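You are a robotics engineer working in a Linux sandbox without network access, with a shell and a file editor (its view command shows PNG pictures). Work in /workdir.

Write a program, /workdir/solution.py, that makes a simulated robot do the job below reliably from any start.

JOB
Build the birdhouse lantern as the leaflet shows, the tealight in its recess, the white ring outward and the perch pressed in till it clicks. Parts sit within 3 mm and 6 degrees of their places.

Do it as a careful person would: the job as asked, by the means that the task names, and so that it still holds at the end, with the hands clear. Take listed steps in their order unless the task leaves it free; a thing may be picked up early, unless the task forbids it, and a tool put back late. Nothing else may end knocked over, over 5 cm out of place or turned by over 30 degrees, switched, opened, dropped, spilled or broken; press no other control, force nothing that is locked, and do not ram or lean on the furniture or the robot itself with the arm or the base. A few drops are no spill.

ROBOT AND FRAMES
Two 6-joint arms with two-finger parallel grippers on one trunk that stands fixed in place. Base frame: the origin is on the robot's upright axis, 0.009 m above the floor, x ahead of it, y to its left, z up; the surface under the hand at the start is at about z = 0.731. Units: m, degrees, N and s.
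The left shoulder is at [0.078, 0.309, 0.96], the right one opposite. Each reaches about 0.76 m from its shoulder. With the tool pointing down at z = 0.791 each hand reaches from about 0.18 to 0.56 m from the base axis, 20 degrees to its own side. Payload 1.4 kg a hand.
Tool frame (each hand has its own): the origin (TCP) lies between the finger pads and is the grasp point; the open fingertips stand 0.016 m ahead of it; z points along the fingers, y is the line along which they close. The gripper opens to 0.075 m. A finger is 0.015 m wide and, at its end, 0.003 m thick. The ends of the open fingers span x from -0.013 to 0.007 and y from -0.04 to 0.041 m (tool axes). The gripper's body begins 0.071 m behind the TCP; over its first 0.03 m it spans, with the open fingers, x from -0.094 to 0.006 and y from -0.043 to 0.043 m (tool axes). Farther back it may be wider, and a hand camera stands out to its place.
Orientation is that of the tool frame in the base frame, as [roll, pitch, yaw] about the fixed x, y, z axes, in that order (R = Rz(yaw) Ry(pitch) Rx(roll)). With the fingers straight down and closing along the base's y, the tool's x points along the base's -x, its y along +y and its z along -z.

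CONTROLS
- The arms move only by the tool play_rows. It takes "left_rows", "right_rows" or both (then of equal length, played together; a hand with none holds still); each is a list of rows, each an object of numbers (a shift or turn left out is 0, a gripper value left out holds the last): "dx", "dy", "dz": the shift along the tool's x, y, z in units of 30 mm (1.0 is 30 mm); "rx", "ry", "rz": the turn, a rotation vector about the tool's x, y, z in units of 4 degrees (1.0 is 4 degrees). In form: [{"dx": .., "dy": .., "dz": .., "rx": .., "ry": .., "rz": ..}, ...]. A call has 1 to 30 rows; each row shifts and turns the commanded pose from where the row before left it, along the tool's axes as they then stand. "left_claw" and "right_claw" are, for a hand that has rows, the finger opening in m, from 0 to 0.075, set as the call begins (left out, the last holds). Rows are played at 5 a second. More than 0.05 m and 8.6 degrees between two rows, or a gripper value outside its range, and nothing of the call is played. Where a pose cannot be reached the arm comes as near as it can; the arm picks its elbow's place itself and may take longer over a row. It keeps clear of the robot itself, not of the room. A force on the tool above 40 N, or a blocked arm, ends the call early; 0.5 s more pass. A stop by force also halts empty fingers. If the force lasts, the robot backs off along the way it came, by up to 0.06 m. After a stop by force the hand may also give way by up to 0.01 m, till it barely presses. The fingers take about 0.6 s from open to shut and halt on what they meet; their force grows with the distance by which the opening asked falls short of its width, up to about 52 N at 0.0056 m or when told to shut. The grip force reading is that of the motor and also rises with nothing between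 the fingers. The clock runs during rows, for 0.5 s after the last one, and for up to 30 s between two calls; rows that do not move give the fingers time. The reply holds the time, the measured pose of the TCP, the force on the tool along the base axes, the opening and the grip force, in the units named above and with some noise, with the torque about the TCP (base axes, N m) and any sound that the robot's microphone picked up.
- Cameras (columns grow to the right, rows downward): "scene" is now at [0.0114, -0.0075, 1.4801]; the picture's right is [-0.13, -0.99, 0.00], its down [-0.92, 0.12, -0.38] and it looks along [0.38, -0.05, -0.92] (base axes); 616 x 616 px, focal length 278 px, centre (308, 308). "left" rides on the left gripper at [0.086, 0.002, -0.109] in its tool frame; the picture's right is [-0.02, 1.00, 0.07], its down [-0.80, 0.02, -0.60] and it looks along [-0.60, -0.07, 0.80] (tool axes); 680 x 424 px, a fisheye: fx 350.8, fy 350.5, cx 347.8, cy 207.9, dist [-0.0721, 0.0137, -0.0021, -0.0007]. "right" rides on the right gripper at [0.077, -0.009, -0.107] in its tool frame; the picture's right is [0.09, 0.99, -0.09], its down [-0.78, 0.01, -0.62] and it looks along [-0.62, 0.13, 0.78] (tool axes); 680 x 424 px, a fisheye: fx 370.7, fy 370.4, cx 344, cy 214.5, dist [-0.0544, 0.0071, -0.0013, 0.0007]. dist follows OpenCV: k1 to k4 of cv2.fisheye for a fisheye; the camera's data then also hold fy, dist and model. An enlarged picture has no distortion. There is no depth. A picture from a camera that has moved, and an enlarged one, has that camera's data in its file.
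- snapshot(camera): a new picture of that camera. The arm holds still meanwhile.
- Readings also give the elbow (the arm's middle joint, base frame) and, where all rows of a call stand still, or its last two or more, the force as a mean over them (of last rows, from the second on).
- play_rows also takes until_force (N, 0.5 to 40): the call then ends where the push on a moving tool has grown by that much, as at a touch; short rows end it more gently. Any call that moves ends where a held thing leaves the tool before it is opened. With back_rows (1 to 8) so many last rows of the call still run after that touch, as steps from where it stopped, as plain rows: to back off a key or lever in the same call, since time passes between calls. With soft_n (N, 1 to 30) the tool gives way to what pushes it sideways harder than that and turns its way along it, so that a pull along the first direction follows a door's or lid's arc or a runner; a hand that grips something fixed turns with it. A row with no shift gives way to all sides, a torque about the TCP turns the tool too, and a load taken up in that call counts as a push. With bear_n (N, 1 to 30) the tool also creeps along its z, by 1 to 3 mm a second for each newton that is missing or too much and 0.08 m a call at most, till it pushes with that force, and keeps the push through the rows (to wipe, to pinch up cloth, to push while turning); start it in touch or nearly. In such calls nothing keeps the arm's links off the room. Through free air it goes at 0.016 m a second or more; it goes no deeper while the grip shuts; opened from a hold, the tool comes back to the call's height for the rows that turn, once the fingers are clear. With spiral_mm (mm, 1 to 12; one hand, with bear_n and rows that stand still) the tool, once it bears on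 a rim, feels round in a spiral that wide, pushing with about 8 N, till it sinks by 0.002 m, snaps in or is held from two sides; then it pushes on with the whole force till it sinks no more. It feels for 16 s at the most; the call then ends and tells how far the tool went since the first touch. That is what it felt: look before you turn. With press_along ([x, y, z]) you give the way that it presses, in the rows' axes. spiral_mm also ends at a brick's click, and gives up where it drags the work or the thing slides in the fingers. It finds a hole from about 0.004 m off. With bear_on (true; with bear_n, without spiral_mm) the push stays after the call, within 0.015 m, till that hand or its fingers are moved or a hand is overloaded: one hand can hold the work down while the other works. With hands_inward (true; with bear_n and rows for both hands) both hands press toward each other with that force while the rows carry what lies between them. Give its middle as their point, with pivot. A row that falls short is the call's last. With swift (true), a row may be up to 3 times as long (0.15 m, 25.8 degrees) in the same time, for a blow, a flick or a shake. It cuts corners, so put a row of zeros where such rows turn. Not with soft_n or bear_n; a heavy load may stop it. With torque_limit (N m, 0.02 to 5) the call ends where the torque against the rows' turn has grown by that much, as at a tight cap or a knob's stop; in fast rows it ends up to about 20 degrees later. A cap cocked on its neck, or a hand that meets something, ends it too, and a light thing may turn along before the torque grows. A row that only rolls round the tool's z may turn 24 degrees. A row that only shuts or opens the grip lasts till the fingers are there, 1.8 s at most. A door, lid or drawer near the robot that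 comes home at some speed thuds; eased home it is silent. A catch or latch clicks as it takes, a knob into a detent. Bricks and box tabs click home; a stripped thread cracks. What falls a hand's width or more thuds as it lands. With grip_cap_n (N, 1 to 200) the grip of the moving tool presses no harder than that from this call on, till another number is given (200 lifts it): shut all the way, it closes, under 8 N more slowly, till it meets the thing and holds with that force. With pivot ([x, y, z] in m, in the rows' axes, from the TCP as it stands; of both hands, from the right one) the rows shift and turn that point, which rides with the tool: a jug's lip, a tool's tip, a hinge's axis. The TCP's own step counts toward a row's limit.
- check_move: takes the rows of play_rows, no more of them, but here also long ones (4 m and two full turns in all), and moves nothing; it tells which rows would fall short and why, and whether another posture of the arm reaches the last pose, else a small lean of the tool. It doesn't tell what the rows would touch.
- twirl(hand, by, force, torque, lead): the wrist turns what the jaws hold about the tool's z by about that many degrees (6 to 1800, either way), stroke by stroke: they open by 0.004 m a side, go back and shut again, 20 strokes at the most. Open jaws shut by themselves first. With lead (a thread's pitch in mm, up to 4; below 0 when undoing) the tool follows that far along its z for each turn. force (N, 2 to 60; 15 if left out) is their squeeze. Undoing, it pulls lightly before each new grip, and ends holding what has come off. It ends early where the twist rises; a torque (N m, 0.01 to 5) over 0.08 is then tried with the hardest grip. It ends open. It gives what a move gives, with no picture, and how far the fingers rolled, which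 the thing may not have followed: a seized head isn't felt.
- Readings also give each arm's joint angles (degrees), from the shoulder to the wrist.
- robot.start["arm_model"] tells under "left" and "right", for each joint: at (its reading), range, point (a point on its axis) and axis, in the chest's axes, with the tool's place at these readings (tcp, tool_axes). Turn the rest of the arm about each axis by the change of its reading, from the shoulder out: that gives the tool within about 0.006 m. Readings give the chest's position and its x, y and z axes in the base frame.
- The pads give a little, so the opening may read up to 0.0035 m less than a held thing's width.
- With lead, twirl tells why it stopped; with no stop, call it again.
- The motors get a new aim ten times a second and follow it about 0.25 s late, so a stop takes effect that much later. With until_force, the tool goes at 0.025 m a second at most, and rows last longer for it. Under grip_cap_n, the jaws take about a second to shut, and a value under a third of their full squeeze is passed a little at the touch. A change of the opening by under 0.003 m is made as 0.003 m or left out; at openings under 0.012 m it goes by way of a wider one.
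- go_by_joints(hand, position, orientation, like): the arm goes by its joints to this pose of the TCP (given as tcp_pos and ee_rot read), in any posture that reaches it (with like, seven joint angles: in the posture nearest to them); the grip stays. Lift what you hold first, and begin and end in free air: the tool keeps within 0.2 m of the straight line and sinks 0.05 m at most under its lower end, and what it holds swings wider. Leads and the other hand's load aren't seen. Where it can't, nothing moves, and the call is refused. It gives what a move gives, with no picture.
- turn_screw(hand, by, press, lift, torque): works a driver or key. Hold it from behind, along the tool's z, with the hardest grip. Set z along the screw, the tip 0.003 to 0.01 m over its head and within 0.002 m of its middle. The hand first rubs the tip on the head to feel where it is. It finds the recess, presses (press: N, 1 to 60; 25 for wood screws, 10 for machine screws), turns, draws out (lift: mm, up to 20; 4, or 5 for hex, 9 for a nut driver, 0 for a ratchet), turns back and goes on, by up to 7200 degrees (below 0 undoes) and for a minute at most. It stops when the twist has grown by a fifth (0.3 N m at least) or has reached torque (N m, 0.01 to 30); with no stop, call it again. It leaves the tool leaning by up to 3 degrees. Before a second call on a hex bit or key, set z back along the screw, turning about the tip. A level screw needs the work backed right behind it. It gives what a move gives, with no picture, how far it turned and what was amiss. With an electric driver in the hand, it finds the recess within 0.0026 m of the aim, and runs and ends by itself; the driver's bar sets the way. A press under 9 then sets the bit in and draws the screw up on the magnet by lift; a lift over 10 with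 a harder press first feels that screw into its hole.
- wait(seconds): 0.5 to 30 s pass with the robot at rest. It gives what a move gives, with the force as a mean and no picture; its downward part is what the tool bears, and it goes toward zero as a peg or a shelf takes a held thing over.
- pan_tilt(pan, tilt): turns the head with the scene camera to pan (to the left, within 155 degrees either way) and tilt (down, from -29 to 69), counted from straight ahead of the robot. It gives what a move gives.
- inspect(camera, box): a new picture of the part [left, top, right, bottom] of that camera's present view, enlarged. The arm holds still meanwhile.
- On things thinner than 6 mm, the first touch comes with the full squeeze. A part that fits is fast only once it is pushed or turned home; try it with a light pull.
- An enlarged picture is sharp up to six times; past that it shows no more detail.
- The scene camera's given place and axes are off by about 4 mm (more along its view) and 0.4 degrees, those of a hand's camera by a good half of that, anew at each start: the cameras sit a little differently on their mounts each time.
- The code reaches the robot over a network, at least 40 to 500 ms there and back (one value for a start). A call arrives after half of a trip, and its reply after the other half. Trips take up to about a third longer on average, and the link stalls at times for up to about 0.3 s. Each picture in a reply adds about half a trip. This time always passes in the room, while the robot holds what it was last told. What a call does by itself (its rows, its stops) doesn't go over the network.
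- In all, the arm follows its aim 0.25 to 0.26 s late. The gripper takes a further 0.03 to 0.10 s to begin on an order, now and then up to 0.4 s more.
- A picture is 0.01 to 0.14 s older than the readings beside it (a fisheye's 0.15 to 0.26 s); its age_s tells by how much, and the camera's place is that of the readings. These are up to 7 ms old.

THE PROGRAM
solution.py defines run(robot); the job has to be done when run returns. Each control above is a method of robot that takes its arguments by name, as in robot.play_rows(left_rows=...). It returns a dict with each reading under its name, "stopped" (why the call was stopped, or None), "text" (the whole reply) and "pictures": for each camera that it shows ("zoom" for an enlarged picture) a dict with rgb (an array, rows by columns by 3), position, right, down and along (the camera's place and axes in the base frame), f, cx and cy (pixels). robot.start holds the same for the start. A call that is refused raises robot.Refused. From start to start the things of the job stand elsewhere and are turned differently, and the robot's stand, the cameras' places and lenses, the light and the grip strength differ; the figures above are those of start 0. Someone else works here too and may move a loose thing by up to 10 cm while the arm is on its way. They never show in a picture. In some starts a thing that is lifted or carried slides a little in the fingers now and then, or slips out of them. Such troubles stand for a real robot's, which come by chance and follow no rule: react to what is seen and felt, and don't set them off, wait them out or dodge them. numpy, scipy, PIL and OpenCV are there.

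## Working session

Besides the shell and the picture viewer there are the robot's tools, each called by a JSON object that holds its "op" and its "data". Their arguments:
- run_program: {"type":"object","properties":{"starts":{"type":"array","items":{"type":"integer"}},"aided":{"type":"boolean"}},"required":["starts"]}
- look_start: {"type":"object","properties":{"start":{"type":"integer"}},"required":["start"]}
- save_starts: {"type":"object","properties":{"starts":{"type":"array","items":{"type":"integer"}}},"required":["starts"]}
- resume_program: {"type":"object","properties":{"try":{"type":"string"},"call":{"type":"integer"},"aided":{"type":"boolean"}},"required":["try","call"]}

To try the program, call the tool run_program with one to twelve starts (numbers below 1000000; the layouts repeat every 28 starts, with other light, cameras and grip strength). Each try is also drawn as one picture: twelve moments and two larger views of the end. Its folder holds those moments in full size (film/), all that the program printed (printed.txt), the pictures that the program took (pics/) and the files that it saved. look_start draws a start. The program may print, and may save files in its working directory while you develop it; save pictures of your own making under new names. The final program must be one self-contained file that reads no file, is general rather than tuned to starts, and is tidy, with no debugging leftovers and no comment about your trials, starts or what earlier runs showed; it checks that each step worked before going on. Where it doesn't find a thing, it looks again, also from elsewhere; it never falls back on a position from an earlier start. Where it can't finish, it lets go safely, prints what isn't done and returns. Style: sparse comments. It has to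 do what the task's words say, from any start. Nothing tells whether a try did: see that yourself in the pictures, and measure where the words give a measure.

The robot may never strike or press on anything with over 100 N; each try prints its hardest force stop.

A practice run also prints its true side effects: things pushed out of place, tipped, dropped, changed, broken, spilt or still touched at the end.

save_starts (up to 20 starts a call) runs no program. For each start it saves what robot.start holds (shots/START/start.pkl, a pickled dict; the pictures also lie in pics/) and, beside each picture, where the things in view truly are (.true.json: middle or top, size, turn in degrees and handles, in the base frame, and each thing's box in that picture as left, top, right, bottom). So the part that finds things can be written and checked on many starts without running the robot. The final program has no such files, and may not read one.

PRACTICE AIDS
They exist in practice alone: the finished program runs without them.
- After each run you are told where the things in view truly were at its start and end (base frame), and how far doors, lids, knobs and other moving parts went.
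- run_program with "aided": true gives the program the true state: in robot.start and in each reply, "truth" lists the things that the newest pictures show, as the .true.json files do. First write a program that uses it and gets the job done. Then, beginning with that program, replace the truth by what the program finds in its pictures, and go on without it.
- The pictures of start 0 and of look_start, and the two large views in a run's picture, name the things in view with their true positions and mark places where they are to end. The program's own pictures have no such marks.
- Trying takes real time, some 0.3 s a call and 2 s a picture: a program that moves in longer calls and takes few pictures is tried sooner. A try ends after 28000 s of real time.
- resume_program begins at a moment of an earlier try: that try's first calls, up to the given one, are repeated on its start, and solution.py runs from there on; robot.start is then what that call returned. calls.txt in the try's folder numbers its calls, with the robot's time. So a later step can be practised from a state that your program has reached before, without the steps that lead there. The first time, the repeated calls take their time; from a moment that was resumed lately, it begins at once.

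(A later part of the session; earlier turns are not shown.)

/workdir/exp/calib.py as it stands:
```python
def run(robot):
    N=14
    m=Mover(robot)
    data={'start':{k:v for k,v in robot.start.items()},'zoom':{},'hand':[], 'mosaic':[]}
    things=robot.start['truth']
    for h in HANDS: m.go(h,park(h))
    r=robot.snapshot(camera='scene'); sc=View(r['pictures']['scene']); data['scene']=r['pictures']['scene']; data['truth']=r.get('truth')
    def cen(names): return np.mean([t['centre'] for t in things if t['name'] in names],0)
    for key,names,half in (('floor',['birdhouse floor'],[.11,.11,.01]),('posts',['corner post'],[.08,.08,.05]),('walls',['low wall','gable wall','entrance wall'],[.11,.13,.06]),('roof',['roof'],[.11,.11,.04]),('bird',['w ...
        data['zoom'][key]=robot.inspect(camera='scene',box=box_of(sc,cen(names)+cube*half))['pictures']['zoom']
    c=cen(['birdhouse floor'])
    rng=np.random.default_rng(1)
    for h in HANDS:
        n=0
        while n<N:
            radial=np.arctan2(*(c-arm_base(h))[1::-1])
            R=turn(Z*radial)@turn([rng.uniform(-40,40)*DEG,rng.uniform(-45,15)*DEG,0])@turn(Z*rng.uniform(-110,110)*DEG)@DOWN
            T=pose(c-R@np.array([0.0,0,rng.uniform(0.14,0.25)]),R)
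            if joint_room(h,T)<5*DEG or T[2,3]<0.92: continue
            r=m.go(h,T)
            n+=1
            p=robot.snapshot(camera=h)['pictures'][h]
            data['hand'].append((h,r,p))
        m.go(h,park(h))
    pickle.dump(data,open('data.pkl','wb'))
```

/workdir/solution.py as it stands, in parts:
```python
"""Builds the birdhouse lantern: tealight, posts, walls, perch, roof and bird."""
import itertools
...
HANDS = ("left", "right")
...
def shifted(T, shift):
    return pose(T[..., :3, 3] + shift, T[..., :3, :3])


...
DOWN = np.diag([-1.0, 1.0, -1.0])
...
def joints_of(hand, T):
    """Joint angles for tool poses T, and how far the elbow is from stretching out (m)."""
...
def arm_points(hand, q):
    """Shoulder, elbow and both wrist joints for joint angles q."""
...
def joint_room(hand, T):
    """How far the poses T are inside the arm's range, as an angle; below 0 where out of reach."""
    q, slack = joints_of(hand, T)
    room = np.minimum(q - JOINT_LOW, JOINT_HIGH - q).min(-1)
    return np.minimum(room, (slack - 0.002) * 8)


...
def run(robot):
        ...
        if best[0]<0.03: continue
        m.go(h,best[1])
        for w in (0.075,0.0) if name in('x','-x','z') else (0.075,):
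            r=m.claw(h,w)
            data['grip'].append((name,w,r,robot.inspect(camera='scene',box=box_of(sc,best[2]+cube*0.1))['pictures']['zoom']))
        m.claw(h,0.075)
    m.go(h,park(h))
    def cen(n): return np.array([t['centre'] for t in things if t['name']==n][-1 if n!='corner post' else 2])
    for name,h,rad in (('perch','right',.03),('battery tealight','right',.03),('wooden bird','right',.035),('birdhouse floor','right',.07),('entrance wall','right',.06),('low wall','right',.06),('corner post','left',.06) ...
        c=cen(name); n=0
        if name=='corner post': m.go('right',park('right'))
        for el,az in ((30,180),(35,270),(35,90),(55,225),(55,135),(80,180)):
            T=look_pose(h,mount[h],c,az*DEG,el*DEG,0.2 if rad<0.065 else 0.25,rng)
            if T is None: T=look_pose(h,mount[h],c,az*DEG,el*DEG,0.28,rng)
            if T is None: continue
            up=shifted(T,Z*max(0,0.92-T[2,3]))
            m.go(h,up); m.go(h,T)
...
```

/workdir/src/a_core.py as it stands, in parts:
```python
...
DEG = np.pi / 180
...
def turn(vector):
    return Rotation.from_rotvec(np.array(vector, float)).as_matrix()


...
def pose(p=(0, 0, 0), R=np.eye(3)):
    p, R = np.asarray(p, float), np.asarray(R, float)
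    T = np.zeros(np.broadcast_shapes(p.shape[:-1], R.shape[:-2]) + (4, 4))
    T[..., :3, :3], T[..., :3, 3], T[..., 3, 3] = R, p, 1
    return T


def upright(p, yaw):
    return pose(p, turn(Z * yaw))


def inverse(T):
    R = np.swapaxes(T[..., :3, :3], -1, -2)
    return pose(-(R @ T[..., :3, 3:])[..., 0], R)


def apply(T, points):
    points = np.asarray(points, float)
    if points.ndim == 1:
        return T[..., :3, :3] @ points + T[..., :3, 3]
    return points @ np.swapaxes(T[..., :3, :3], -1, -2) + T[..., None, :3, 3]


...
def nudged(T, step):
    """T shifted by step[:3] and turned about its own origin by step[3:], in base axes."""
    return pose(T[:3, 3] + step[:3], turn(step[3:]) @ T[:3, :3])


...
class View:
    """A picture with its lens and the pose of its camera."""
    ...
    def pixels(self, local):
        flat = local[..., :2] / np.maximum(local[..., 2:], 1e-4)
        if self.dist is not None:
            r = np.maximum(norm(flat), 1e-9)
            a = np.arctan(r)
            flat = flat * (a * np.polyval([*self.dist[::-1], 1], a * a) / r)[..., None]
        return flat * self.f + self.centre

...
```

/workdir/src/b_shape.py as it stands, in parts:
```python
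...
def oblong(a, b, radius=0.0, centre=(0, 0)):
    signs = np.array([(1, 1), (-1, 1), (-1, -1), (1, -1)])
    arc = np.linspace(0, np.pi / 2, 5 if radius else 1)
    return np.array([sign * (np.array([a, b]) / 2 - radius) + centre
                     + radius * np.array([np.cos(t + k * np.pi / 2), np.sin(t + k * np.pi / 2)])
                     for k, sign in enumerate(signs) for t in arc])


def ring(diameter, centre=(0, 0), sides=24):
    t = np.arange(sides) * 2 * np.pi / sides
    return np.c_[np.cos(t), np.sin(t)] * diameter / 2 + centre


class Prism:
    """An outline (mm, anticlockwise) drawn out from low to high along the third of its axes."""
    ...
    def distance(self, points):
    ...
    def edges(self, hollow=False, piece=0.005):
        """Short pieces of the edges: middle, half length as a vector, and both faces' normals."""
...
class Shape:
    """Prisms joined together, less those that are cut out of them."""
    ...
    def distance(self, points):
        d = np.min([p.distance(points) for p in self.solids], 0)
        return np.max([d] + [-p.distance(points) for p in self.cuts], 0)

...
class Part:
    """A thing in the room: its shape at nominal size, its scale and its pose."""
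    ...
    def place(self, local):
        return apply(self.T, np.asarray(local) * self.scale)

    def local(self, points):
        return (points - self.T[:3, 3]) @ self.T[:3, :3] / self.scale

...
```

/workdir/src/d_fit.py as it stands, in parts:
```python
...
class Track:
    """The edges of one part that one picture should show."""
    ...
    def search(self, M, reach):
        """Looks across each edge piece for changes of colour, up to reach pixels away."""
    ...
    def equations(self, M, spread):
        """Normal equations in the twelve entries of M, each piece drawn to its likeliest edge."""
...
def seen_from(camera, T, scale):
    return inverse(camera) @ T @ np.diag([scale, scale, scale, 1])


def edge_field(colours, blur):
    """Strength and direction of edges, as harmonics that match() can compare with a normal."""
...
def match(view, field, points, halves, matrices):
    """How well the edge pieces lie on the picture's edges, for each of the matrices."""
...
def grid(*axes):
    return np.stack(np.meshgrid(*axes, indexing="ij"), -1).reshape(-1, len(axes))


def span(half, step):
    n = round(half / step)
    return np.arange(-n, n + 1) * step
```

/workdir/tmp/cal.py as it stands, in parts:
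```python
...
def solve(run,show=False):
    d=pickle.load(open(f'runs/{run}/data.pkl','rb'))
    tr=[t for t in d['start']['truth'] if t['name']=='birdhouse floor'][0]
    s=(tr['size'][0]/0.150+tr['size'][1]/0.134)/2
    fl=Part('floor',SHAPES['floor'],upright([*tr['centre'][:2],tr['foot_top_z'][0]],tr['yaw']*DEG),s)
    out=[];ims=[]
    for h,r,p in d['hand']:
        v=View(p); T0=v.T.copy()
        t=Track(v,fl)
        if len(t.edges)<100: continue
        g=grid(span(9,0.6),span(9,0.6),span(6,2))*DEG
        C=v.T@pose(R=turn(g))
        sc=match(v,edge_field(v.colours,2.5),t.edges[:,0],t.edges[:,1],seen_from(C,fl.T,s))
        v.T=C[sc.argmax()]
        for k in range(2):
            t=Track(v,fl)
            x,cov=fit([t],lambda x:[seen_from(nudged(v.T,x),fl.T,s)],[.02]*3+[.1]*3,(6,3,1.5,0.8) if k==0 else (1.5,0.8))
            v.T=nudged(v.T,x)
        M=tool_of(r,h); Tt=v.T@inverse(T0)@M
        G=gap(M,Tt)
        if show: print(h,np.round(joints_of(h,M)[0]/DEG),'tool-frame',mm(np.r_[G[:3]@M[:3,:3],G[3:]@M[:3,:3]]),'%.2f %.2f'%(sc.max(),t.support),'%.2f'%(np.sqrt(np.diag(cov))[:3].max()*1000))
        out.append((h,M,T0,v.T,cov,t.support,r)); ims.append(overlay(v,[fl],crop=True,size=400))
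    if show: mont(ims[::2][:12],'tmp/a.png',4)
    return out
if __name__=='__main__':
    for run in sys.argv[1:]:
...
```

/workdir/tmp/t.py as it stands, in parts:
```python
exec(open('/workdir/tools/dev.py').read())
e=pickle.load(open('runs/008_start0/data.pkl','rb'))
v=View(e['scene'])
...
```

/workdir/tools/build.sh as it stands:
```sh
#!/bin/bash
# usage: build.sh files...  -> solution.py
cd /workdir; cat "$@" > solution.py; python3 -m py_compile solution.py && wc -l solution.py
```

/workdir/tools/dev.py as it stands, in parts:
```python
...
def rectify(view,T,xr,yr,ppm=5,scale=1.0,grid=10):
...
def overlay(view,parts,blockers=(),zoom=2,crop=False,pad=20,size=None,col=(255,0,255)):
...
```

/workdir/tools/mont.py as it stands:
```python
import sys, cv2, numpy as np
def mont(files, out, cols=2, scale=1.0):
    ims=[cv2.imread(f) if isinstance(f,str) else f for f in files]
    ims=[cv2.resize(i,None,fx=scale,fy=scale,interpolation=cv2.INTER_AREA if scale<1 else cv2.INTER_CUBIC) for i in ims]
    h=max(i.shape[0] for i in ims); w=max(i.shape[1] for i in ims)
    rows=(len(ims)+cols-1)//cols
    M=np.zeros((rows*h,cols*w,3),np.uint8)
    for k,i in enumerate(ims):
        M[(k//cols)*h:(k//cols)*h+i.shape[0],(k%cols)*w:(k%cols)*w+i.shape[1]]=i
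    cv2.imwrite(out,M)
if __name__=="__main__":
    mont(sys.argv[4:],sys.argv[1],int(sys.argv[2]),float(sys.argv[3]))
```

View /workdir/tmp/a.png

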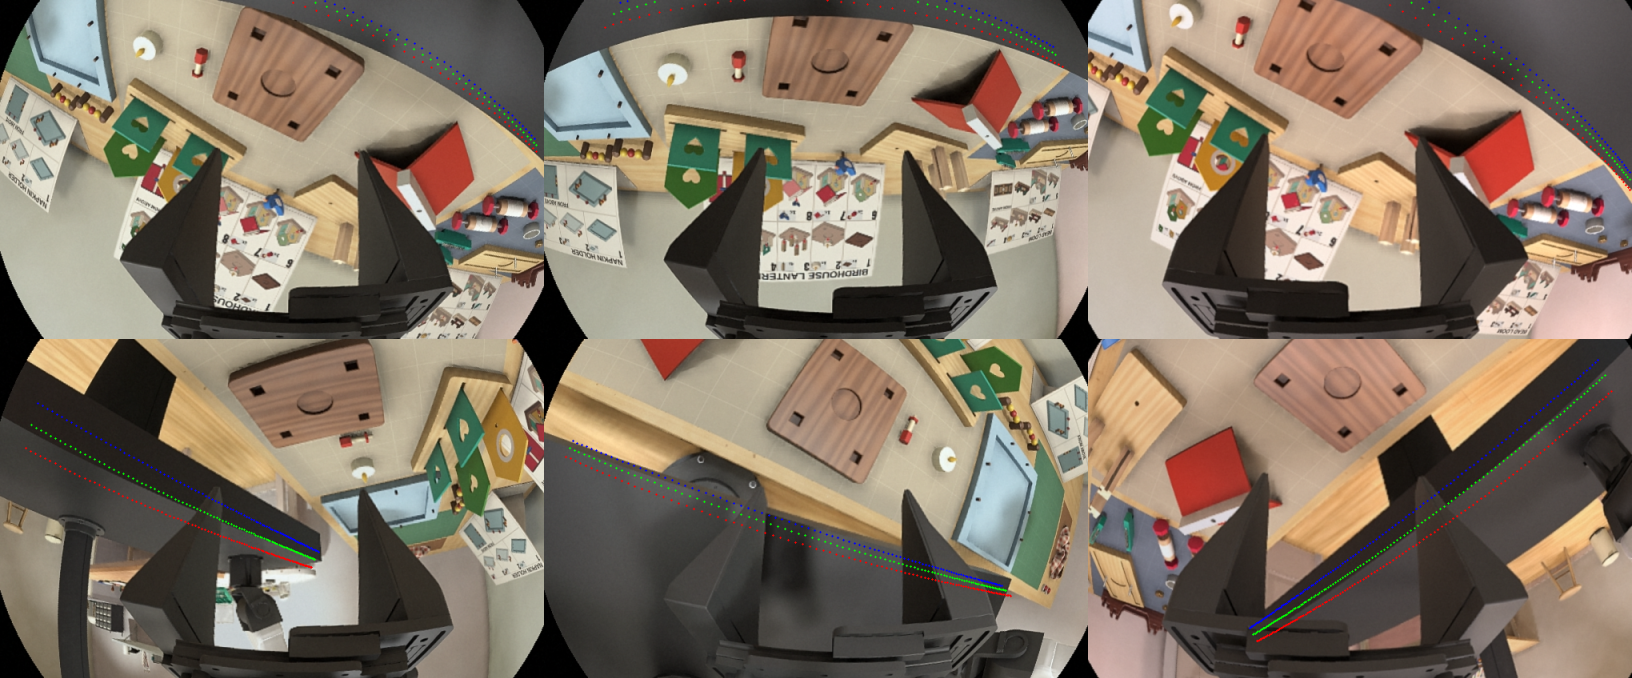

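```bash
cd /workdir; cat > tmp/shapefit.py <<'EOF'
exec(open('/workdir/tools/dev.py').read())
LENGTHWAYS=np.array([Y,Z,X])
def locate_view(v,parts,rng_deg=7):
    ts=[Track(v,p,[o for o in parts if o is not p]) for p in parts]
    P=np.concatenate([t.part.place(t.edges[:,0]) for t in ts]); Hh=np.concatenate([t.edges[:,1]@t.part.T[:3,:3].T for t in ts])
    if len(P)<20: return 0
    k=np.random.default_rng(0).permutation(len(P))[:250]; P,Hh=P[k],Hh[k]
    sh=370/v.f[0] if v.f[0]>500 else 1
    sh=min(1,sh*(1 if rng_deg>2 else 2.5))
    small=cv2.resize(v.colours,None,fx=sh,fy=sh,interpolation=cv2.INTER_AREA)
    F=cv2.resize(edge_field(small,2),tuple(v.size))
    C=v.T@pose(R=turn(grid(span(rng_deg,rng_deg/18),span(rng_deg,rng_deg/18),span(rng_deg/2,rng_deg/2))*DEG))
    sc=match(v,F,P,Hh,inverse(C)); v.T=C[sc.argmax()]
    for sp in ((8,5,3),(2,1.5,.8)):
        ts=[Track(v,p,[o for o in parts if o is not p]) for p in parts]
        x,_=fit(ts,lambda x:[seen_from(nudged(v.T,x),p.T,p.scale) for p in parts],[.01]*3+[.05]*3,sp); v.T=nudged(v.T,x)
    return np.average([t.support for t in ts],weights=[len(t.edges)+1e-9 for t in ts])
def shapefit(make,par,free,T,s,views,iters=(4,3,2,1.5,1,1),minsup=0.3):
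    part=Part('p',make(**par),T,s)
    for sp in iters:
        part.shape=base=make(**par); dE=[]
        for k in free:
            for eps in (0.01,-0.01,0.002):
                e=make(**{**par,k:par[k]+eps}).edges
                if e.shape==base.edges.shape and abs(e[:,0]-base.edges[:,0]).max()<2e-4: break
            else: print('bad',k); e=base.edges
            dE.append((e[:,0]-base.edges[:,0])/eps)
        n=len(free); H=np.diag(np.r_[[1/3.**2]*n,np.tile([1/.01**2]*3+[1/.03**2]*3,len(views))]); g=np.zeros(len(H)); sups=[]
        key={e.tobytes():i for i,e in enumerate(base.edges)}
        for j,v in enumerate(views):
            t=Track(v,part)
            if len(t.edges)<10: sups.append(0); continue
            M=seen_from(v.T,T,s); t.search(M,int(2.5*sp)+2); t.equations(M,sp); sups.append(t.support)
            idx=[key[e.tobytes()] for e in t.edges]
            J=np.zeros((len(idx),len(H)))
            f=lambda M,P:((v.pixels(apply(M,P))-t.uv)*t.normal).sum(1)
            for k in range(n): J[:,k]=f(M,t.edges[:,0]+dE[k][idx]*0.01)/0.01
            for k in range(6): J[:,n+6*j+k]=f(seen_from(nudged(v.T,np.eye(6)[k]*1e-5),T,s),t.edges[:,0])/1e-5
            w=t.match*t.length*(1 if sp>1.6 or t.support>minsup else 0); H+=J.T@(J*w[:,None]); g+=J.T@(w*t.miss)
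        x=np.linalg.solve(H,g)
        for k,name in enumerate(free): par[name]+=x[k]
        for j,v in enumerate(views): v.T=nudged(v.T,x[n+6*j:n+6*j+6])
    sd=np.sqrt(np.diag(np.linalg.inv(H)))
    print({k:(round(float(par[k]),2),round(float(sd[i]),2)) for i,k in enumerate(free)},np.round(sups,2))
    part.shape=make(**par); return part,sups
def perch(tip=7,td=5.5,col=3,cd=16,sd=8,k0=24,k1=40,kd=16):
    return Shape([Prism(ring(td,sides=12),0,tip,None,LENGTHWAYS),Prism(ring(cd,sides=6),-col,0,None,LENGTHWAYS),Prism(ring(sd,sides=12),-k0,-col,None,LENGTHWAYS),Prism(ring(kd,sides=6),tip-47,-k0,None,LENGTHWAYS)])
def light(d=38,h=20): return Shape([Prism(ring(d),0,h)])
def post(w=20,g=5.6,gd=5,h=80):
    a,b,c=w/2,g/2,w/2-gd
    return Shape([Prism([(-a,-a),(a,-a),(a,-b),(c,-b),(c,b),(a,b),(a,a),(b,a),(b,c),(-b,c),(-b,a),(-a,a)],0,h)])
def roof(w=76,L=126,sl=35,t=4,bw=16,top=75,bl=126,b0=52,hd=7):
    c,s_=np.cos(sl*DEG),np.sin(sl*DEG); wi=w-t*s_
    return Shape([Prism([(-w,t*c),(-wi,0),(0,wi*s_/c),(wi,0),(w,t*c),(0,wi*s_/c+t/c)],-L/2,L/2,None,SIDEWAYS),Prism(oblong(bw,bl),b0,top)],[Prism(ring(hd,sides=12),top-9,top)])
def floor(L=150,W=134,H=16,r=8,hx=50.3,hy=42.3,hs=13.2,hd=12,rd=40,rh=4):
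    return Shape([Prism(oblong(L,W,r),0,H)],[Prism(oblong(hs,hs,centre=(a*hx,b*hy)),H-hd,H) for a in(1,-1) for b in (1,-1)]+[Prism(ring(rd),H-rh,H)])
if __name__=='__main__':
    d=pickle.load(open('runs/010_start0/data.pkl','rb')); e=pickle.load(open('runs/008_start0/data.pkl','rb'))
    s=0.160/0.150; ims=[]
    jobs={'perch':(perch,'tip td col cd sd k0 kd',upright([0.327,-0.216,0.7384],-10*DEG)@pose([0.0176,0,0]),[0,1,2,3,4,6],'perch'),
      'light':(light,'h',upright([0.311,-0.298,0.731],0),[6,7,8,9,10],'light'),
      'post':(post,'g gd h',upright([0.537,0.134,0.748],(69-90)*DEG),[30,31,32,33,34],'posts'),
      'roof':(roof,'L sl t bw top bl b0 hd',upright([0.367,0.125,0.731],-35*DEG),[35,36,37,38,39],'roof'),
      'floor':(floor,'W H r hx hy hs hd rd rh',upright([0.311,-0.108,0.731],170*DEG),[15,16,17,18],'floor')}
    import inspect
    for name in sys.argv[1:]:
        make,free,T,idx,z=jobs[name]
        par={k:float(p.default) for k,p in inspect.signature(make).parameters.items()}
        vs=[View(d['close'][i][4]) for i in idx]+[View(e['zoom'][z])]
        for v in vs: locate_view(v,[Part('p',make(**par),T,s)],7 if v is not vs[-1] else 1.2)
        part,sups=shapefit(make,par,free.split(),T,s,vs)
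        for k in np.argsort(sups)[::-1][:3]: ims.append(overlay(vs[k],[part],crop=True,size=380))
    v=View(e['zoom']['bird']); ims.append(rectify(v,upright([0.588,-0.051,0.731],-135*DEG)@pose([0,-0.0065,0],turn(X*90*DEG)),(-35,30),(-5,60),6,s,5))
    mont(ims,'tmp/a.png',4)
EOF
python3 tmp/shapefit.py perch light post roof floor
```

```text
{'tip': (6.8, 0.05), 'td': (4.98, 0.11), 'col': (3.73, 0.04), 'cd': (16.08, 0.08), 'sd': (8.21, 0.05), 'k0': (24.2, 0.05), 'kd': (16.26, 0.06)} [0.87 0.7  0.95 0.76 0.76 0.69 0.93]
{'h': (18.42, 0.09)} [0.49 0.79 0.93 0.9  0.96 0.84]
{'g': (5.37, 0.11), 'gd': (2.55, 0.15), 'h': (82.09, 0.54)} [0.85 0.57 0.86 0.59 0.86 0.92]
{'L': (124.25, 0.11), 'sl': (34.98, 0.09), 't': (4.47, 0.1), 'bw': (16.22, 0.06), 'top': (72.39, 0.14), 'bl': (126.69, 0.17), 'b0': (52.35, 0.15), 'hd': (6.97, 0.15)} [0.94 1.   0.99 0.73 0.97 0.98]
{'W': (133.7, 0.1), 'H': (16.27, 0.09), 'r': (6.98, 0.14), 'hx': (50.14, 0.04), 'hy': (42.14, 0.05), 'hs': (13.37, 0.05), 'hd': (12.42, 0.13), 'rd': (41.15, 0.08), 'rh': (5.56, 0.14)} [0.81 0.76 0.78 0.76 0.91]
```

View /workdir/tmp/a.png

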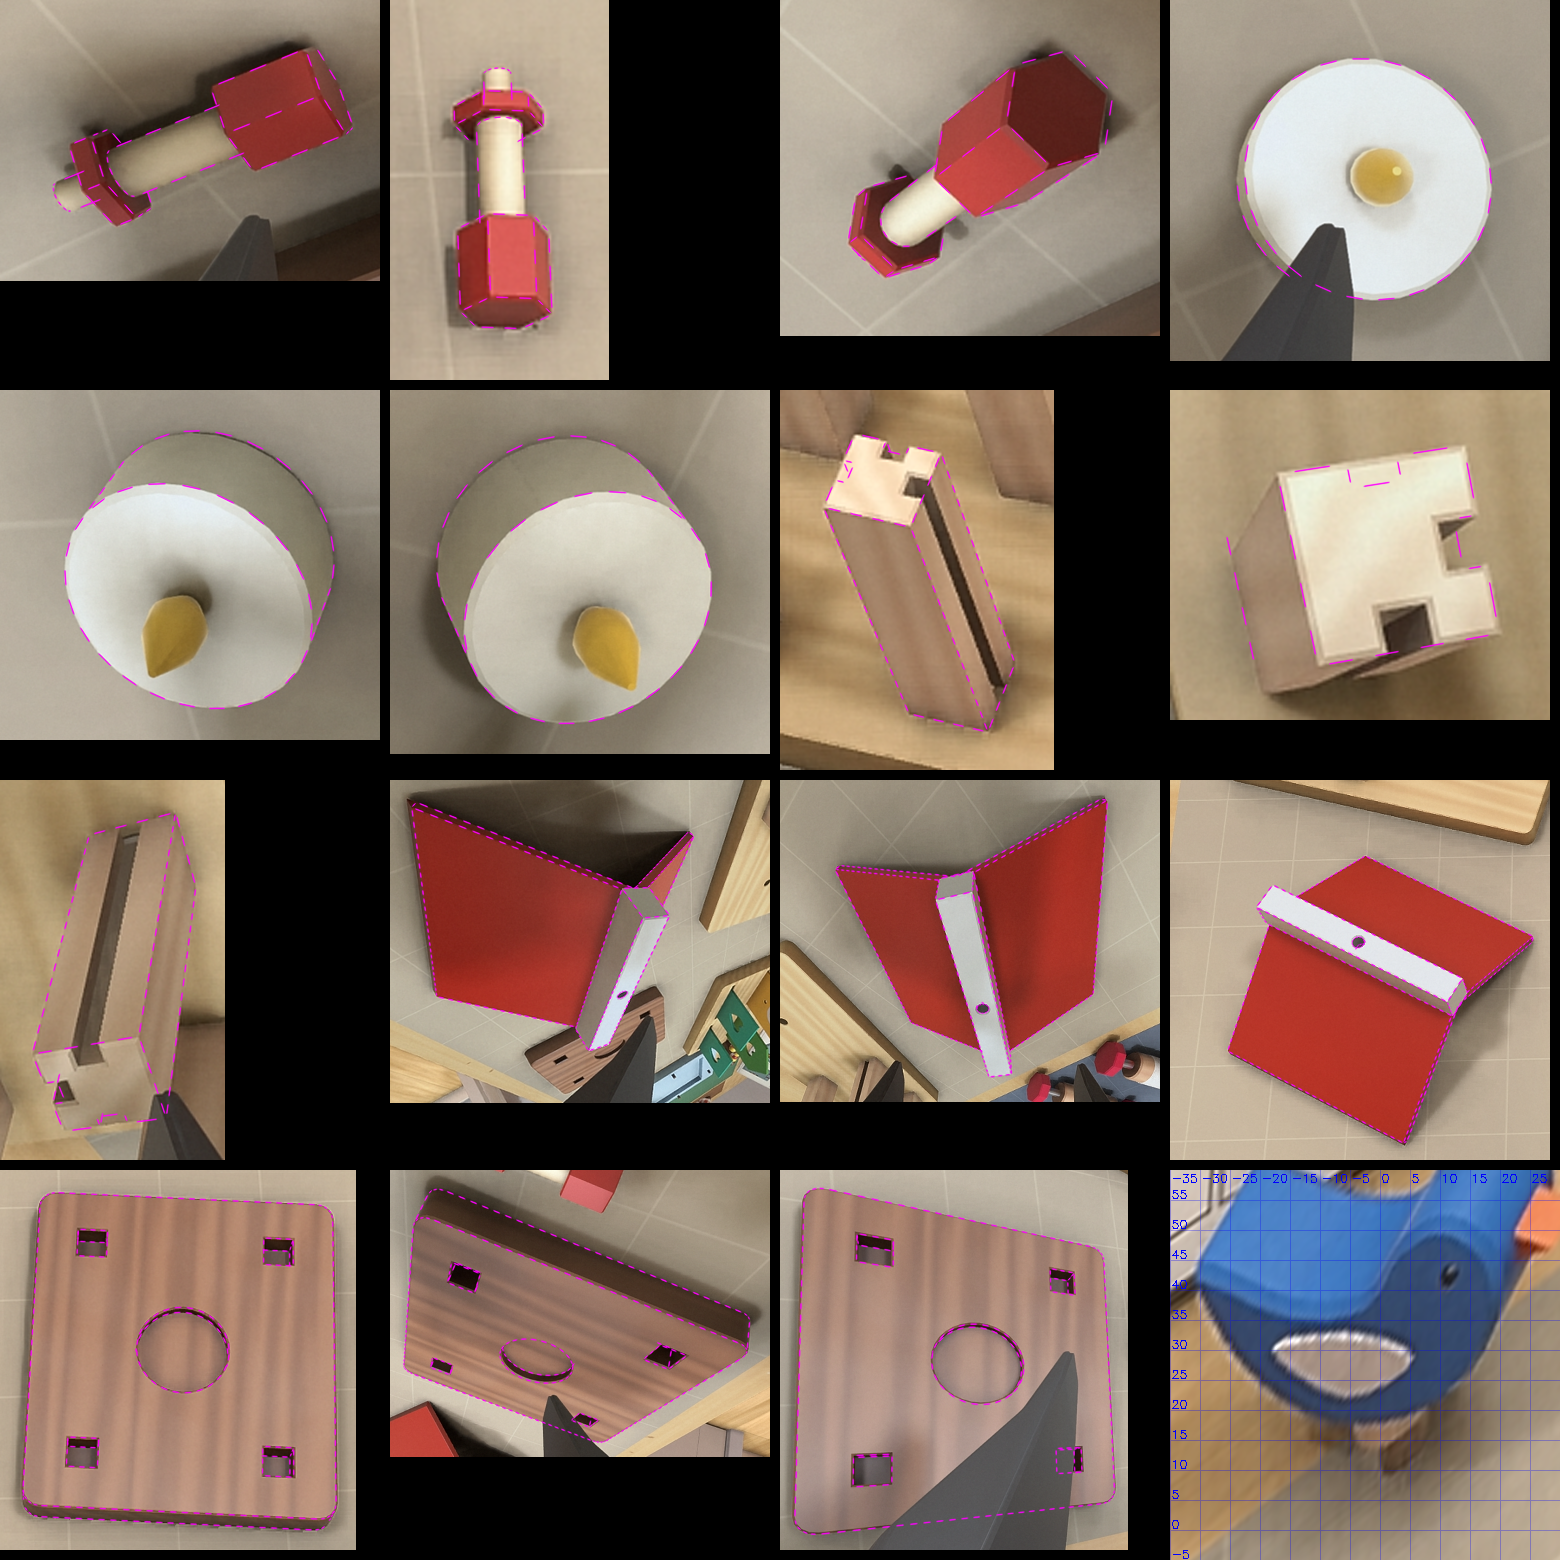

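```bash
cd /workdir
cat > src/c_kit.py <<'EOF'


# ---------------------------------------------------------------- the kit, at nominal size (mm)

SIDEWAYS, LENGTHWAYS = np.array([X, Z, -Y]), np.array([Y, Z, X])
SOCKETS = [(50, 42), (-50, 42), (-50, -42), (50, -42)]
RACK_SOCKETS = [(-80, -33), (-80, 33), (-20, -33), (-20, 33)]
RACK_SLOTS = [(-56, -32), (56, -32), (-56, 32), (56, 32)]
GABLE = [(-44, 0), (44, 0), (44, 93.2), (0, 124), (-44, 93.2)]
POST = [(-10, -10), (10, -10), (10, -2.6), (5, -2.6), (5, 2.6), (10, 2.6), (10, 10), (2.6, 10), (2.6, 5),
        (-2.6, 5), (-2.6, 10), (-10, 10)]
SLOPES = [(-75.6, 3.5), (-73.1, 0), (0, 51.2), (73.1, 0), (75.6, 3.5), (0, 56.4)]
BIRD = [(-30, 35), (-25, 25), (-18, 17), (-10, 12.5), (0, 11.5), (9, 13), (16, 19), (19, 28), (19, 36),
        (16, 41.5), (11, 43), (5, 41), (1, 35.5), (-3, 30.5), (-10, 28.5), (-20, 30)]


def heart(height):
    t = np.linspace(2 * np.pi, 0, 28, endpoint=False)
    up = 13 * np.cos(t) - 5 * np.cos(2 * t) - 2 * np.cos(3 * t) - np.cos(4 * t)
    return np.c_[16 * np.sin(t) ** 3, up] * 0.9375 + (0, height)


def board(outline, colour=None, half=2.0):
    return Prism(outline, -half, half, colour, SIDEWAYS)


def rod(diameter, sides, low, high, colour):
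    return Prism(ring(diameter, sides=sides), low, high, colour, LENGTHWAYS)


SHAPES = {
    "floor": Shape([Prism(oblong(150, 134, 7), 0, 16, "brown")],
                   [Prism(oblong(13.3, 13.3, centre=c), 3.6, 16) for c in SOCKETS] + [Prism(ring(41), 10.5, 16)]),
    "post rack": Shape([Prism(oblong(210, 110, 6), 0, 16)],
                       [Prism(oblong(13.3, 13.3, centre=c), 3.6, 16) for c in RACK_SOCKETS]
                       + [Prism(ring(7.4, (60, 0), 12), 6, 16)]),
    "wall rack": Shape([Prism(oblong(220, 110, 6), 0, 19)], [Prism(oblong(93, 5.5, centre=c), 5, 19) for c in RACK_SLOTS]),
    "tealight": Shape([Prism(ring(38), 0, 18.6, "white"), Prism(ring(8, sides=12), 21, 29, "yellow")]),
    "post": Shape([Prism(POST, 0, 80), Prism(oblong(11.6, 11.6), -11, 0)]),
    "low wall": Shape([board(oblong(72, 80, centre=(0, 40)), "teal")], [board(heart(48))]),
    "gable wall": Shape([board(GABLE, "green")], [board(heart(72))]),
    "entrance wall": Shape([board(GABLE, "yellow")], [board(ring(28, (0, 76))), board(ring(6, (0, 46), 12))]),
    "perch": Shape([rod(5, 12, 0, 7, None), rod(16, 6, -3.8, 0, "red"), rod(8, 12, -24, -3.8, None),
                    rod(16, 6, -40, -24, "red")]),
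    "roof": Shape([board(SLOPES, "red", 62), Prism(oblong(16, 126), 52, 72, "white")], [Prism(ring(7, sides=12), 62, 72)]),
    "bird": Shape([board(BIRD, "blue", 6), Prism(ring(6, sides=12), 0, 8), Prism(ring(10, sides=12), 8, 12)]),
}
EOF
cat > tmp/feas.py <<'EOF'
exec(open('/workdir/tools/dev.py').read())
def truth_parts(s):
    T=json.load(open(f'shots/{s}/pics/000_scene.true.json'))['things']
    g=lambda n:[t for t in T if t['name']==n]
    f=g('birdhouse floor')[0]; sc=(f['size'][0]/0.150+f['size'][1]/0.134)/2; z0=f['foot_top_z'][0]
    P={}
    def add(key,shape,c,z,yaw,off=(0,0,0)): P[key]=Part(key,SHAPES[shape],upright([c[0],c[1],z0+z*sc],yaw*DEG)@pose(np.array(off)*sc),sc)
    add('floor','floor',f['centre'],0,f['yaw'])
    ps=g('corner post'); c=np.array([p['centre'] for p in ps]); d=(c[2]+c[3]-c[0]-c[1])
    add('post rack','post rack',c.mean(0),0,np.arctan2(d[1],d[0])/DEG,(0.05,0,0))
    for i,p in enumerate(ps): add(f'post {i}','post',p['centre'],0.016,p['yaw']+180)
    ws=g('low wall')+g('gable wall')+g('entrance wall')
    add('wall rack','wall rack',np.mean([w['centre'] for w in ws],0),0,ws[-1]['yaw'],(0,0.0015,0))
    for k,w in zip(('low wall 0','low wall 1','gable wall','entrance wall'),ws): add(k,w['name'],w['centre'],0.005,w['yaw'],(0,0.003*(w['tilt']>92),0))
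    t=g('roof')[0]; add('roof','roof',t['centre'],0,t['yaw'])
    t=g('wooden bird')[0]; add('bird','bird',t['centre'],0,t['yaw'],(0.002,0,0))
    t=g('battery tealight')[0]; add('tealight','tealight',t['centre'],0,0)
    t=g('perch')[0]; add('perch','perch',t['centre'],0.007,t['yaw']+90,(0.0165,0,0))
    return P,sc,z0
def hand_spheres(w):
    S=[]
    for z,x0,th in ((17,-8,3),(8,-16,5),(0,-23,8),(-10,-33,11),(-20,-44,15),(-30,-57,20),(-45,-92,28),(-60,-94,30)):
        for x in np.linspace(x0,7,2+int((7-x0)/16)):
            for sg in (1,-1): S+=[(x,sg*(w*500+0.5),z,0.5),(x,sg*(w*500+th),z,0.5)]
    S+=[(x,y,-74,14) for x in (-82,-56,-32,-6) for y in (-32,0,32)]
    S+=[(-44,0,z,31) for z in (-100,-125,-150,-170)]+[(x,0,-120,7) for x in (-5,10,25,40,55,70)]+[(90,0,-120,26)]
    return np.array(S)/1000
def clear(h,T,w,obst,z0):
    S=hand_spheres(w); P=apply(T,S[:,:3]); r=S[:,3]
    A=arm_points(h,joints_of(h,T)[0]); L=np.concatenate([A[:,1:2]+(A[:,2:3]-A[:,1:2])*np.linspace(0,1,6)[:,None],A[:,3:]],1)
    P=np.concatenate([P,L],1); r=np.r_[r,[0.04]*7]
    mg=np.where(r>0.002,0.008,0.0015)
    d=P[...,2]-z0-r-np.where(r>0.002,0.01,0)
    d=np.minimum(d,np.maximum(P[...,0]-0.15,P[...,2]-0.893)-r)
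    for o in obst:
        l=o.local(P); k=np.all((l>o.shape.low-0.05)&(l<o.shape.high+0.05),-1)
        if k.any(): d[k]=np.minimum(d[k],o.shape.distance(l[k])*o.scale-np.broadcast_to(r,k.shape)[k])
    return (d-mg).min(-1)
def grasps(kind,s):
    spec={'post':((0,90,180,270),[(0,0,72),(0,0,62)],20),'low wall':((0,180),[(x,0,74) for x in(-15,0,15)],4),'gable wall':((0,180),[(0,0,112),(-20,0,102),(20,0,102)],4),
      'tealight':(range(0,360,15),[(0,0,22),(0,0,17)],38),'roof':((90,270),[(0,0,68),(0,0,64)],16),'bird':((0,180),[(3,0,34),(3,0,27)],12),'perch':((0,180),[(-32,0,12)],16)}
    az,pts,w=spec[kind.replace('entrance','gable')]
    L=[(pose(np.array(p)*s/1000,turn(Z*a*DEG)@DOWN@turn(Y*ph*DEG)),ph) for a in az for p in pts for ph in range(-100,101,10)]
    return np.array([l[0] for l in L]),np.array([l[1] for l in L]),w*s/1000
def ok(h,T,G,w,obst,z0,lift,room=3):
    A=T@G; up=shifted(A,Z*lift); back=A@pose([0,0,-0.035])
    k=(np.minimum(np.minimum(joint_room(h,A),joint_room(h,up)),np.maximum(joint_room(h,back),joint_room(h,shifted(A,Z*0.035))))>room*DEG)
    if k.any(): k[k]=clear(h,A[k],w+0.014,obst,z0)>0
    return k
def seats(F,s):
    at=lambda x,y,z,yaw:F@upright(np.array([x,y,z])*s/1000,yaw*DEG)
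    return {'tealight':[at(0,0,10.5,a) for a in range(0,360,15)],'post':[at(x,y,16,180+90*i) for i,(x,y) in enumerate(SOCKETS)],
     'low wall':[at(50,0,16,90),at(-50,0,16,90)],'gable':[at(0,-42,16,0),at(0,42,16,180)],'roof':[at(0,0,88.8,0),at(0,0,88.8,180)],'bird':[at(0,0,152.8,0),at(0,0,152.8,180)],
     'perch':[at(0,-44,62,90),at(0,44,62,-90)]}
if __name__=='__main__':
  FLIP=upright([0,0,0],np.pi)
  for st in range(28):
    P,s,z0=truth_parts(st); S=seats(P['floor'].T,s); out=[]
    def test(key,kind,targets,l0,l1,skip=()):
        G,ph,w=grasps(kind,s); obst=[p for k,p in P.items() if k!=key and k not in skip]; best=None; pk=pl=''
        for h in HANDS:
            a=ok(h,P[key].T,G,w,obst,z0,l0); b=np.any([ok(h,T,G,w,obst,z0,l1) for T in targets],0)
            pk+=h[0] if a.any() else ''; pl+=h[0] if b.any() else ''
            if (a&b).any():
                c=abs(ph[a&b]).min()
                if best is None or c<best[0]: best=(c,h[0])
        return f'{best[1]}{best[0]}' if best else f'[{pk.upper() or "X"}>{pl.upper() or "X"}]'
    out.append('T:'+test('tealight','tealight',S['tealight'],0.03,0.03)); P['tealight'].T=S['tealight'][0]
    tab=[[test(f'post {i}','post',[T],0.025,0.025,[f'post {k}' for k in range(4)]) for T in S['post']] for i in range(4)]
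    cost=lambda x:1000+1000*x.count('X') if x[0]=='[' else int(x[1:])
    perm=min(itertools.permutations(range(4)),key=lambda p:sum(cost(tab[i][p[i]]) for i in range(4)))
    out.append('P:'+','.join(tab[i][perm[i]] for i in range(4)))
    for i in range(4): P[f'post {i}'].T=S['post'][i]
    tab=[[test(f'low wall {i}','low wall',[T,T@FLIP],0.025,0.09) for T in S['low wall']] for i in range(2)]
    perm=min(itertools.permutations(range(2)),key=lambda p:sum(cost(tab[i][p[i]]) for i in range(2)))
    out.append('L:'+','.join(tab[i][perm[i]] for i in range(2)))
    for i in range(2): P[f'low wall {i}'].T=S['low wall'][i]
    for e in (0,1):
        keep={k:p.T for k,p in P.items()}
        o='E:'+test('entrance wall','entrance wall',[S['gable'][e]],0.025,0.09)+' G:'+test('gable wall','gable wall',[S['gable'][1-e],S['gable'][1-e]@FLIP],0.025,0.09)
        P['entrance wall'].T=S['gable'][e]; P['gable wall'].T=S['gable'][1-e]
        o+=' p:'+test('perch','perch',[S['perch'][e]@pose(R=turn(X*a*DEG)) for a in (0,60,-60)],0.03,0.0)
        if e: r=test('roof','roof',S['roof'],0.03,0.03)
        P['roof'].T=S['roof'][0]
        o+=' B:'+test('bird','bird',[S['bird'][e]],0.03,0.02); out.append('{'+o+'}')
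        for k in P: P[k].T=keep[k]
    print(st,*out,'R:'+r,flush=True)
EOF
time python3 tmp/feas.py
```

```text
0 T:[R>X] P:l20,l30,l30,r60 L:r0,r0 {E:r10 G:r0 p:[X>LR] B:r30} {E:r0 G:r0 p:[X>R] B:[R>LR]} R:l10
1 T:[LR>X] P:l0,l0,l0,l0 L:l0,r0 {E:[L>LR] G:r30 p:[LR>L] B:l0} {E:l70 G:r30 p:l0 B:l0} R:l10
2 T:[L>X] P:l0,l30,l30,l30 L:[X>LR],[X>LR] {E:[X>LR] G:[X>LR] p:[X>LR] B:r10} {E:[X>LR] G:[X>LR] p:[X>R] B:[R>LR]} R:l20
3 T:[R>X] P:r0,r0,r0,r0 L:l20,r20 {E:[X>LR] G:r30 p:l0 B:r0} {E:[X>LR] G:r30 p:l0 B:r0} R:r20
4 T:[LR>X] P:l0,l0,l0,l0 L:r0,r0 {E:[L>LR] G:[X>LR] p:[X>LR] B:[X>LR]} {E:l60 G:[X>LR] p:[X>LR] B:[X>LR]} R:l10
5 T:[LR>X] P:l0,l30,l0,l30 L:r10,r10 {E:[L>LR] G:[X>LR] p:[R>LR] B:r10} {E:l60 G:[X>LR] p:[R>R] B:r10} R:l10
6 T:[LR>X] P:l50,[X>LR],l40,[X>LR] L:[R>L],r0 {E:[R>R] G:r10 p:[X>R] B:r20} {E:r10 G:r10 p:[X>LR] B:[LR>R]} R:l30
7 T:[LR>X] P:r30,l20,l10,l0 L:r20,r30 {E:r20 G:[R>LR] p:[X>LR] B:[L>LR]} {E:[R>LR] G:[R>LR] p:[X>LR] B:l40} R:l30
8 T:[LR>X] P:l30,l30,l20,l30 L:r10,r30 {E:r30 G:r10 p:[X>LR] B:l30} {E:[R>LR] G:r30 p:[X>LR] B:[LR>LR]} R:l10
9 T:[L>X] P:l30,l0,l30,l0 L:l0,[L>L] {E:l10 G:l10 p:[L>L] B:[L>L]} {E:l10 G:l10 p:[L>LR] B:[L>L]} R:l0
10 T:[LR>X] P:l0,l20,l0,l30 L:[X>LR],[X>LR] {E:[X>LR] G:[X>LR] p:[X>LR] B:[R>LR]} {E:[X>LR] G:[X>LR] p:[X>LR] B:[R>LR]} R:l20
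11 T:[X>X] P:[L>LR],l30,l50,l40 L:r0,r20 {E:r20 G:r20 p:[X>LR] B:[X>R]} {E:[R>R] G:r10 p:[X>R] B:[X>R]} R:r10
12 T:[LR>X] P:l20,l0,l0,l0 L:l30,r30 {E:[X>LR] G:[X>LR] p:[X>LR] B:l20} {E:[X>LR] G:[X>LR] p:[X>L] B:[L>LR]} R:l10
13 T:[LR>X] P:l0,l0,l0,l0 L:l50,[X>LR] {E:[X>LR] G:l80 p:[X>LR] B:l30} {E:[X>LR] G:l80 p:[X>LR] B:[L>LR]} R:l0
14 T:[LR>X] P:l10,l30,l20,l30 L:[R>L],r40 {E:r50 G:[R>LR] p:[X>LR] B:[LR>LR]} {E:[R>LR] G:[R>LR] p:[X>LR] B:l20} R:l10
15 T:[R>X] P:r40,r0,r0,r10 L:[X>LR],[R>LR] {E:r70 G:[X>R] p:l40 B:r20} {E:[R>R] G:[X>R] p:[LR>R] B:[LR>R]} R:l40
16 T:[L>X] P:l0,l20,l0,l20 L:l50,r0 {E:[X>LR] G:[X>LR] p:[X>LR] B:l20} {E:[X>LR] G:[X>LR] p:[X>LR] B:l20} R:l0
17 T:[X>X] P:l0,r10,r0,r0 L:r0,r0 {E:r0 G:r0 p:[X>LR] B:[R>LR]} {E:r0 G:r0 p:[X>LR] B:[R>LR]} R:l30
18 T:[LR>X] P:r0,r10,r20,r40 L:[X>R],[X>R] {E:[X>LR] G:[X>LR] p:[LR>LR] B:[LR>LR]} {E:[X>LR] G:[X>LR] p:r40 B:l40} R:[L>R]
19 T:[LR>X] P:l0,l0,l0,l0 L:r0,r0 {E:r0 G:r0 p:[X>LR] B:r20} {E:r0 G:r0 p:[X>LR] B:r0} R:l10
20 T:[LR>X] P:l20,l30,r60,[L>LR] L:r10,[R>X] {E:[R>LR] G:r20 p:l40 B:[X>LR]} {E:[R>LR] G:r40 p:r40 B:[X>LR]} R:r30
21 T:[LR>X] P:l60,[X>LR],l50,[X>LR] L:r0,[R>L] {E:r20 G:r20 p:[X>LR] B:[LR>R]} {E:[R>R] G:r20 p:[X>R] B:r20} R:l40
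22 T:[X>X] P:l0,l0,l0,l20 L:[L>LR],[X>LR] {E:[X>LR] G:[X>LR] p:[X>LR] B:r20} {E:[X>LR] G:[X>LR] p:[X>LR] B:[R>LR]} R:l10
23 T:[LR>X] P:l20,l20,l0,l0 L:l40,r0 {E:r20 G:r30 p:[X>LR] B:[LR>R]} {E:[LR>R] G:r20 p:[X>R] B:[LR>R]} R:l20
24 T:[R>X] P:l30,l50,r60,[X>LR] L:r10,r10 {E:r0 G:[R>LR] p:[X>LR] B:[LR>LR]} {E:r30 G:r0 p:[X>LR] B:l30} R:[L>R]
25 T:[R>X] P:[LR>LR],l20,l40,l20 L:r0,r60 {E:r10 G:r20 p:r0 B:[X>R]} {E:[R>R] G:r10 p:r0 B:[X>R]} R:l60
26 T:[X>X] P:l0,l10,l0,l0 L:r0,r0 {E:[R>LR] G:r0 p:[X>LR] B:[X>LR]} {E:r30 G:r0 p:[X>X] B:[X>LR]} R:l0
27 T:[LR>X] P:l0,l10,l0,l0 L:r0,r0 {E:r10 G:r0 p:[R>LR] B:[L>LR]} {E:r10 G:r0 p:[R>LR] B:[L>LR]} R:l10
real	1m3.480s
user	1m1.571s
sys	0m2.048s
```

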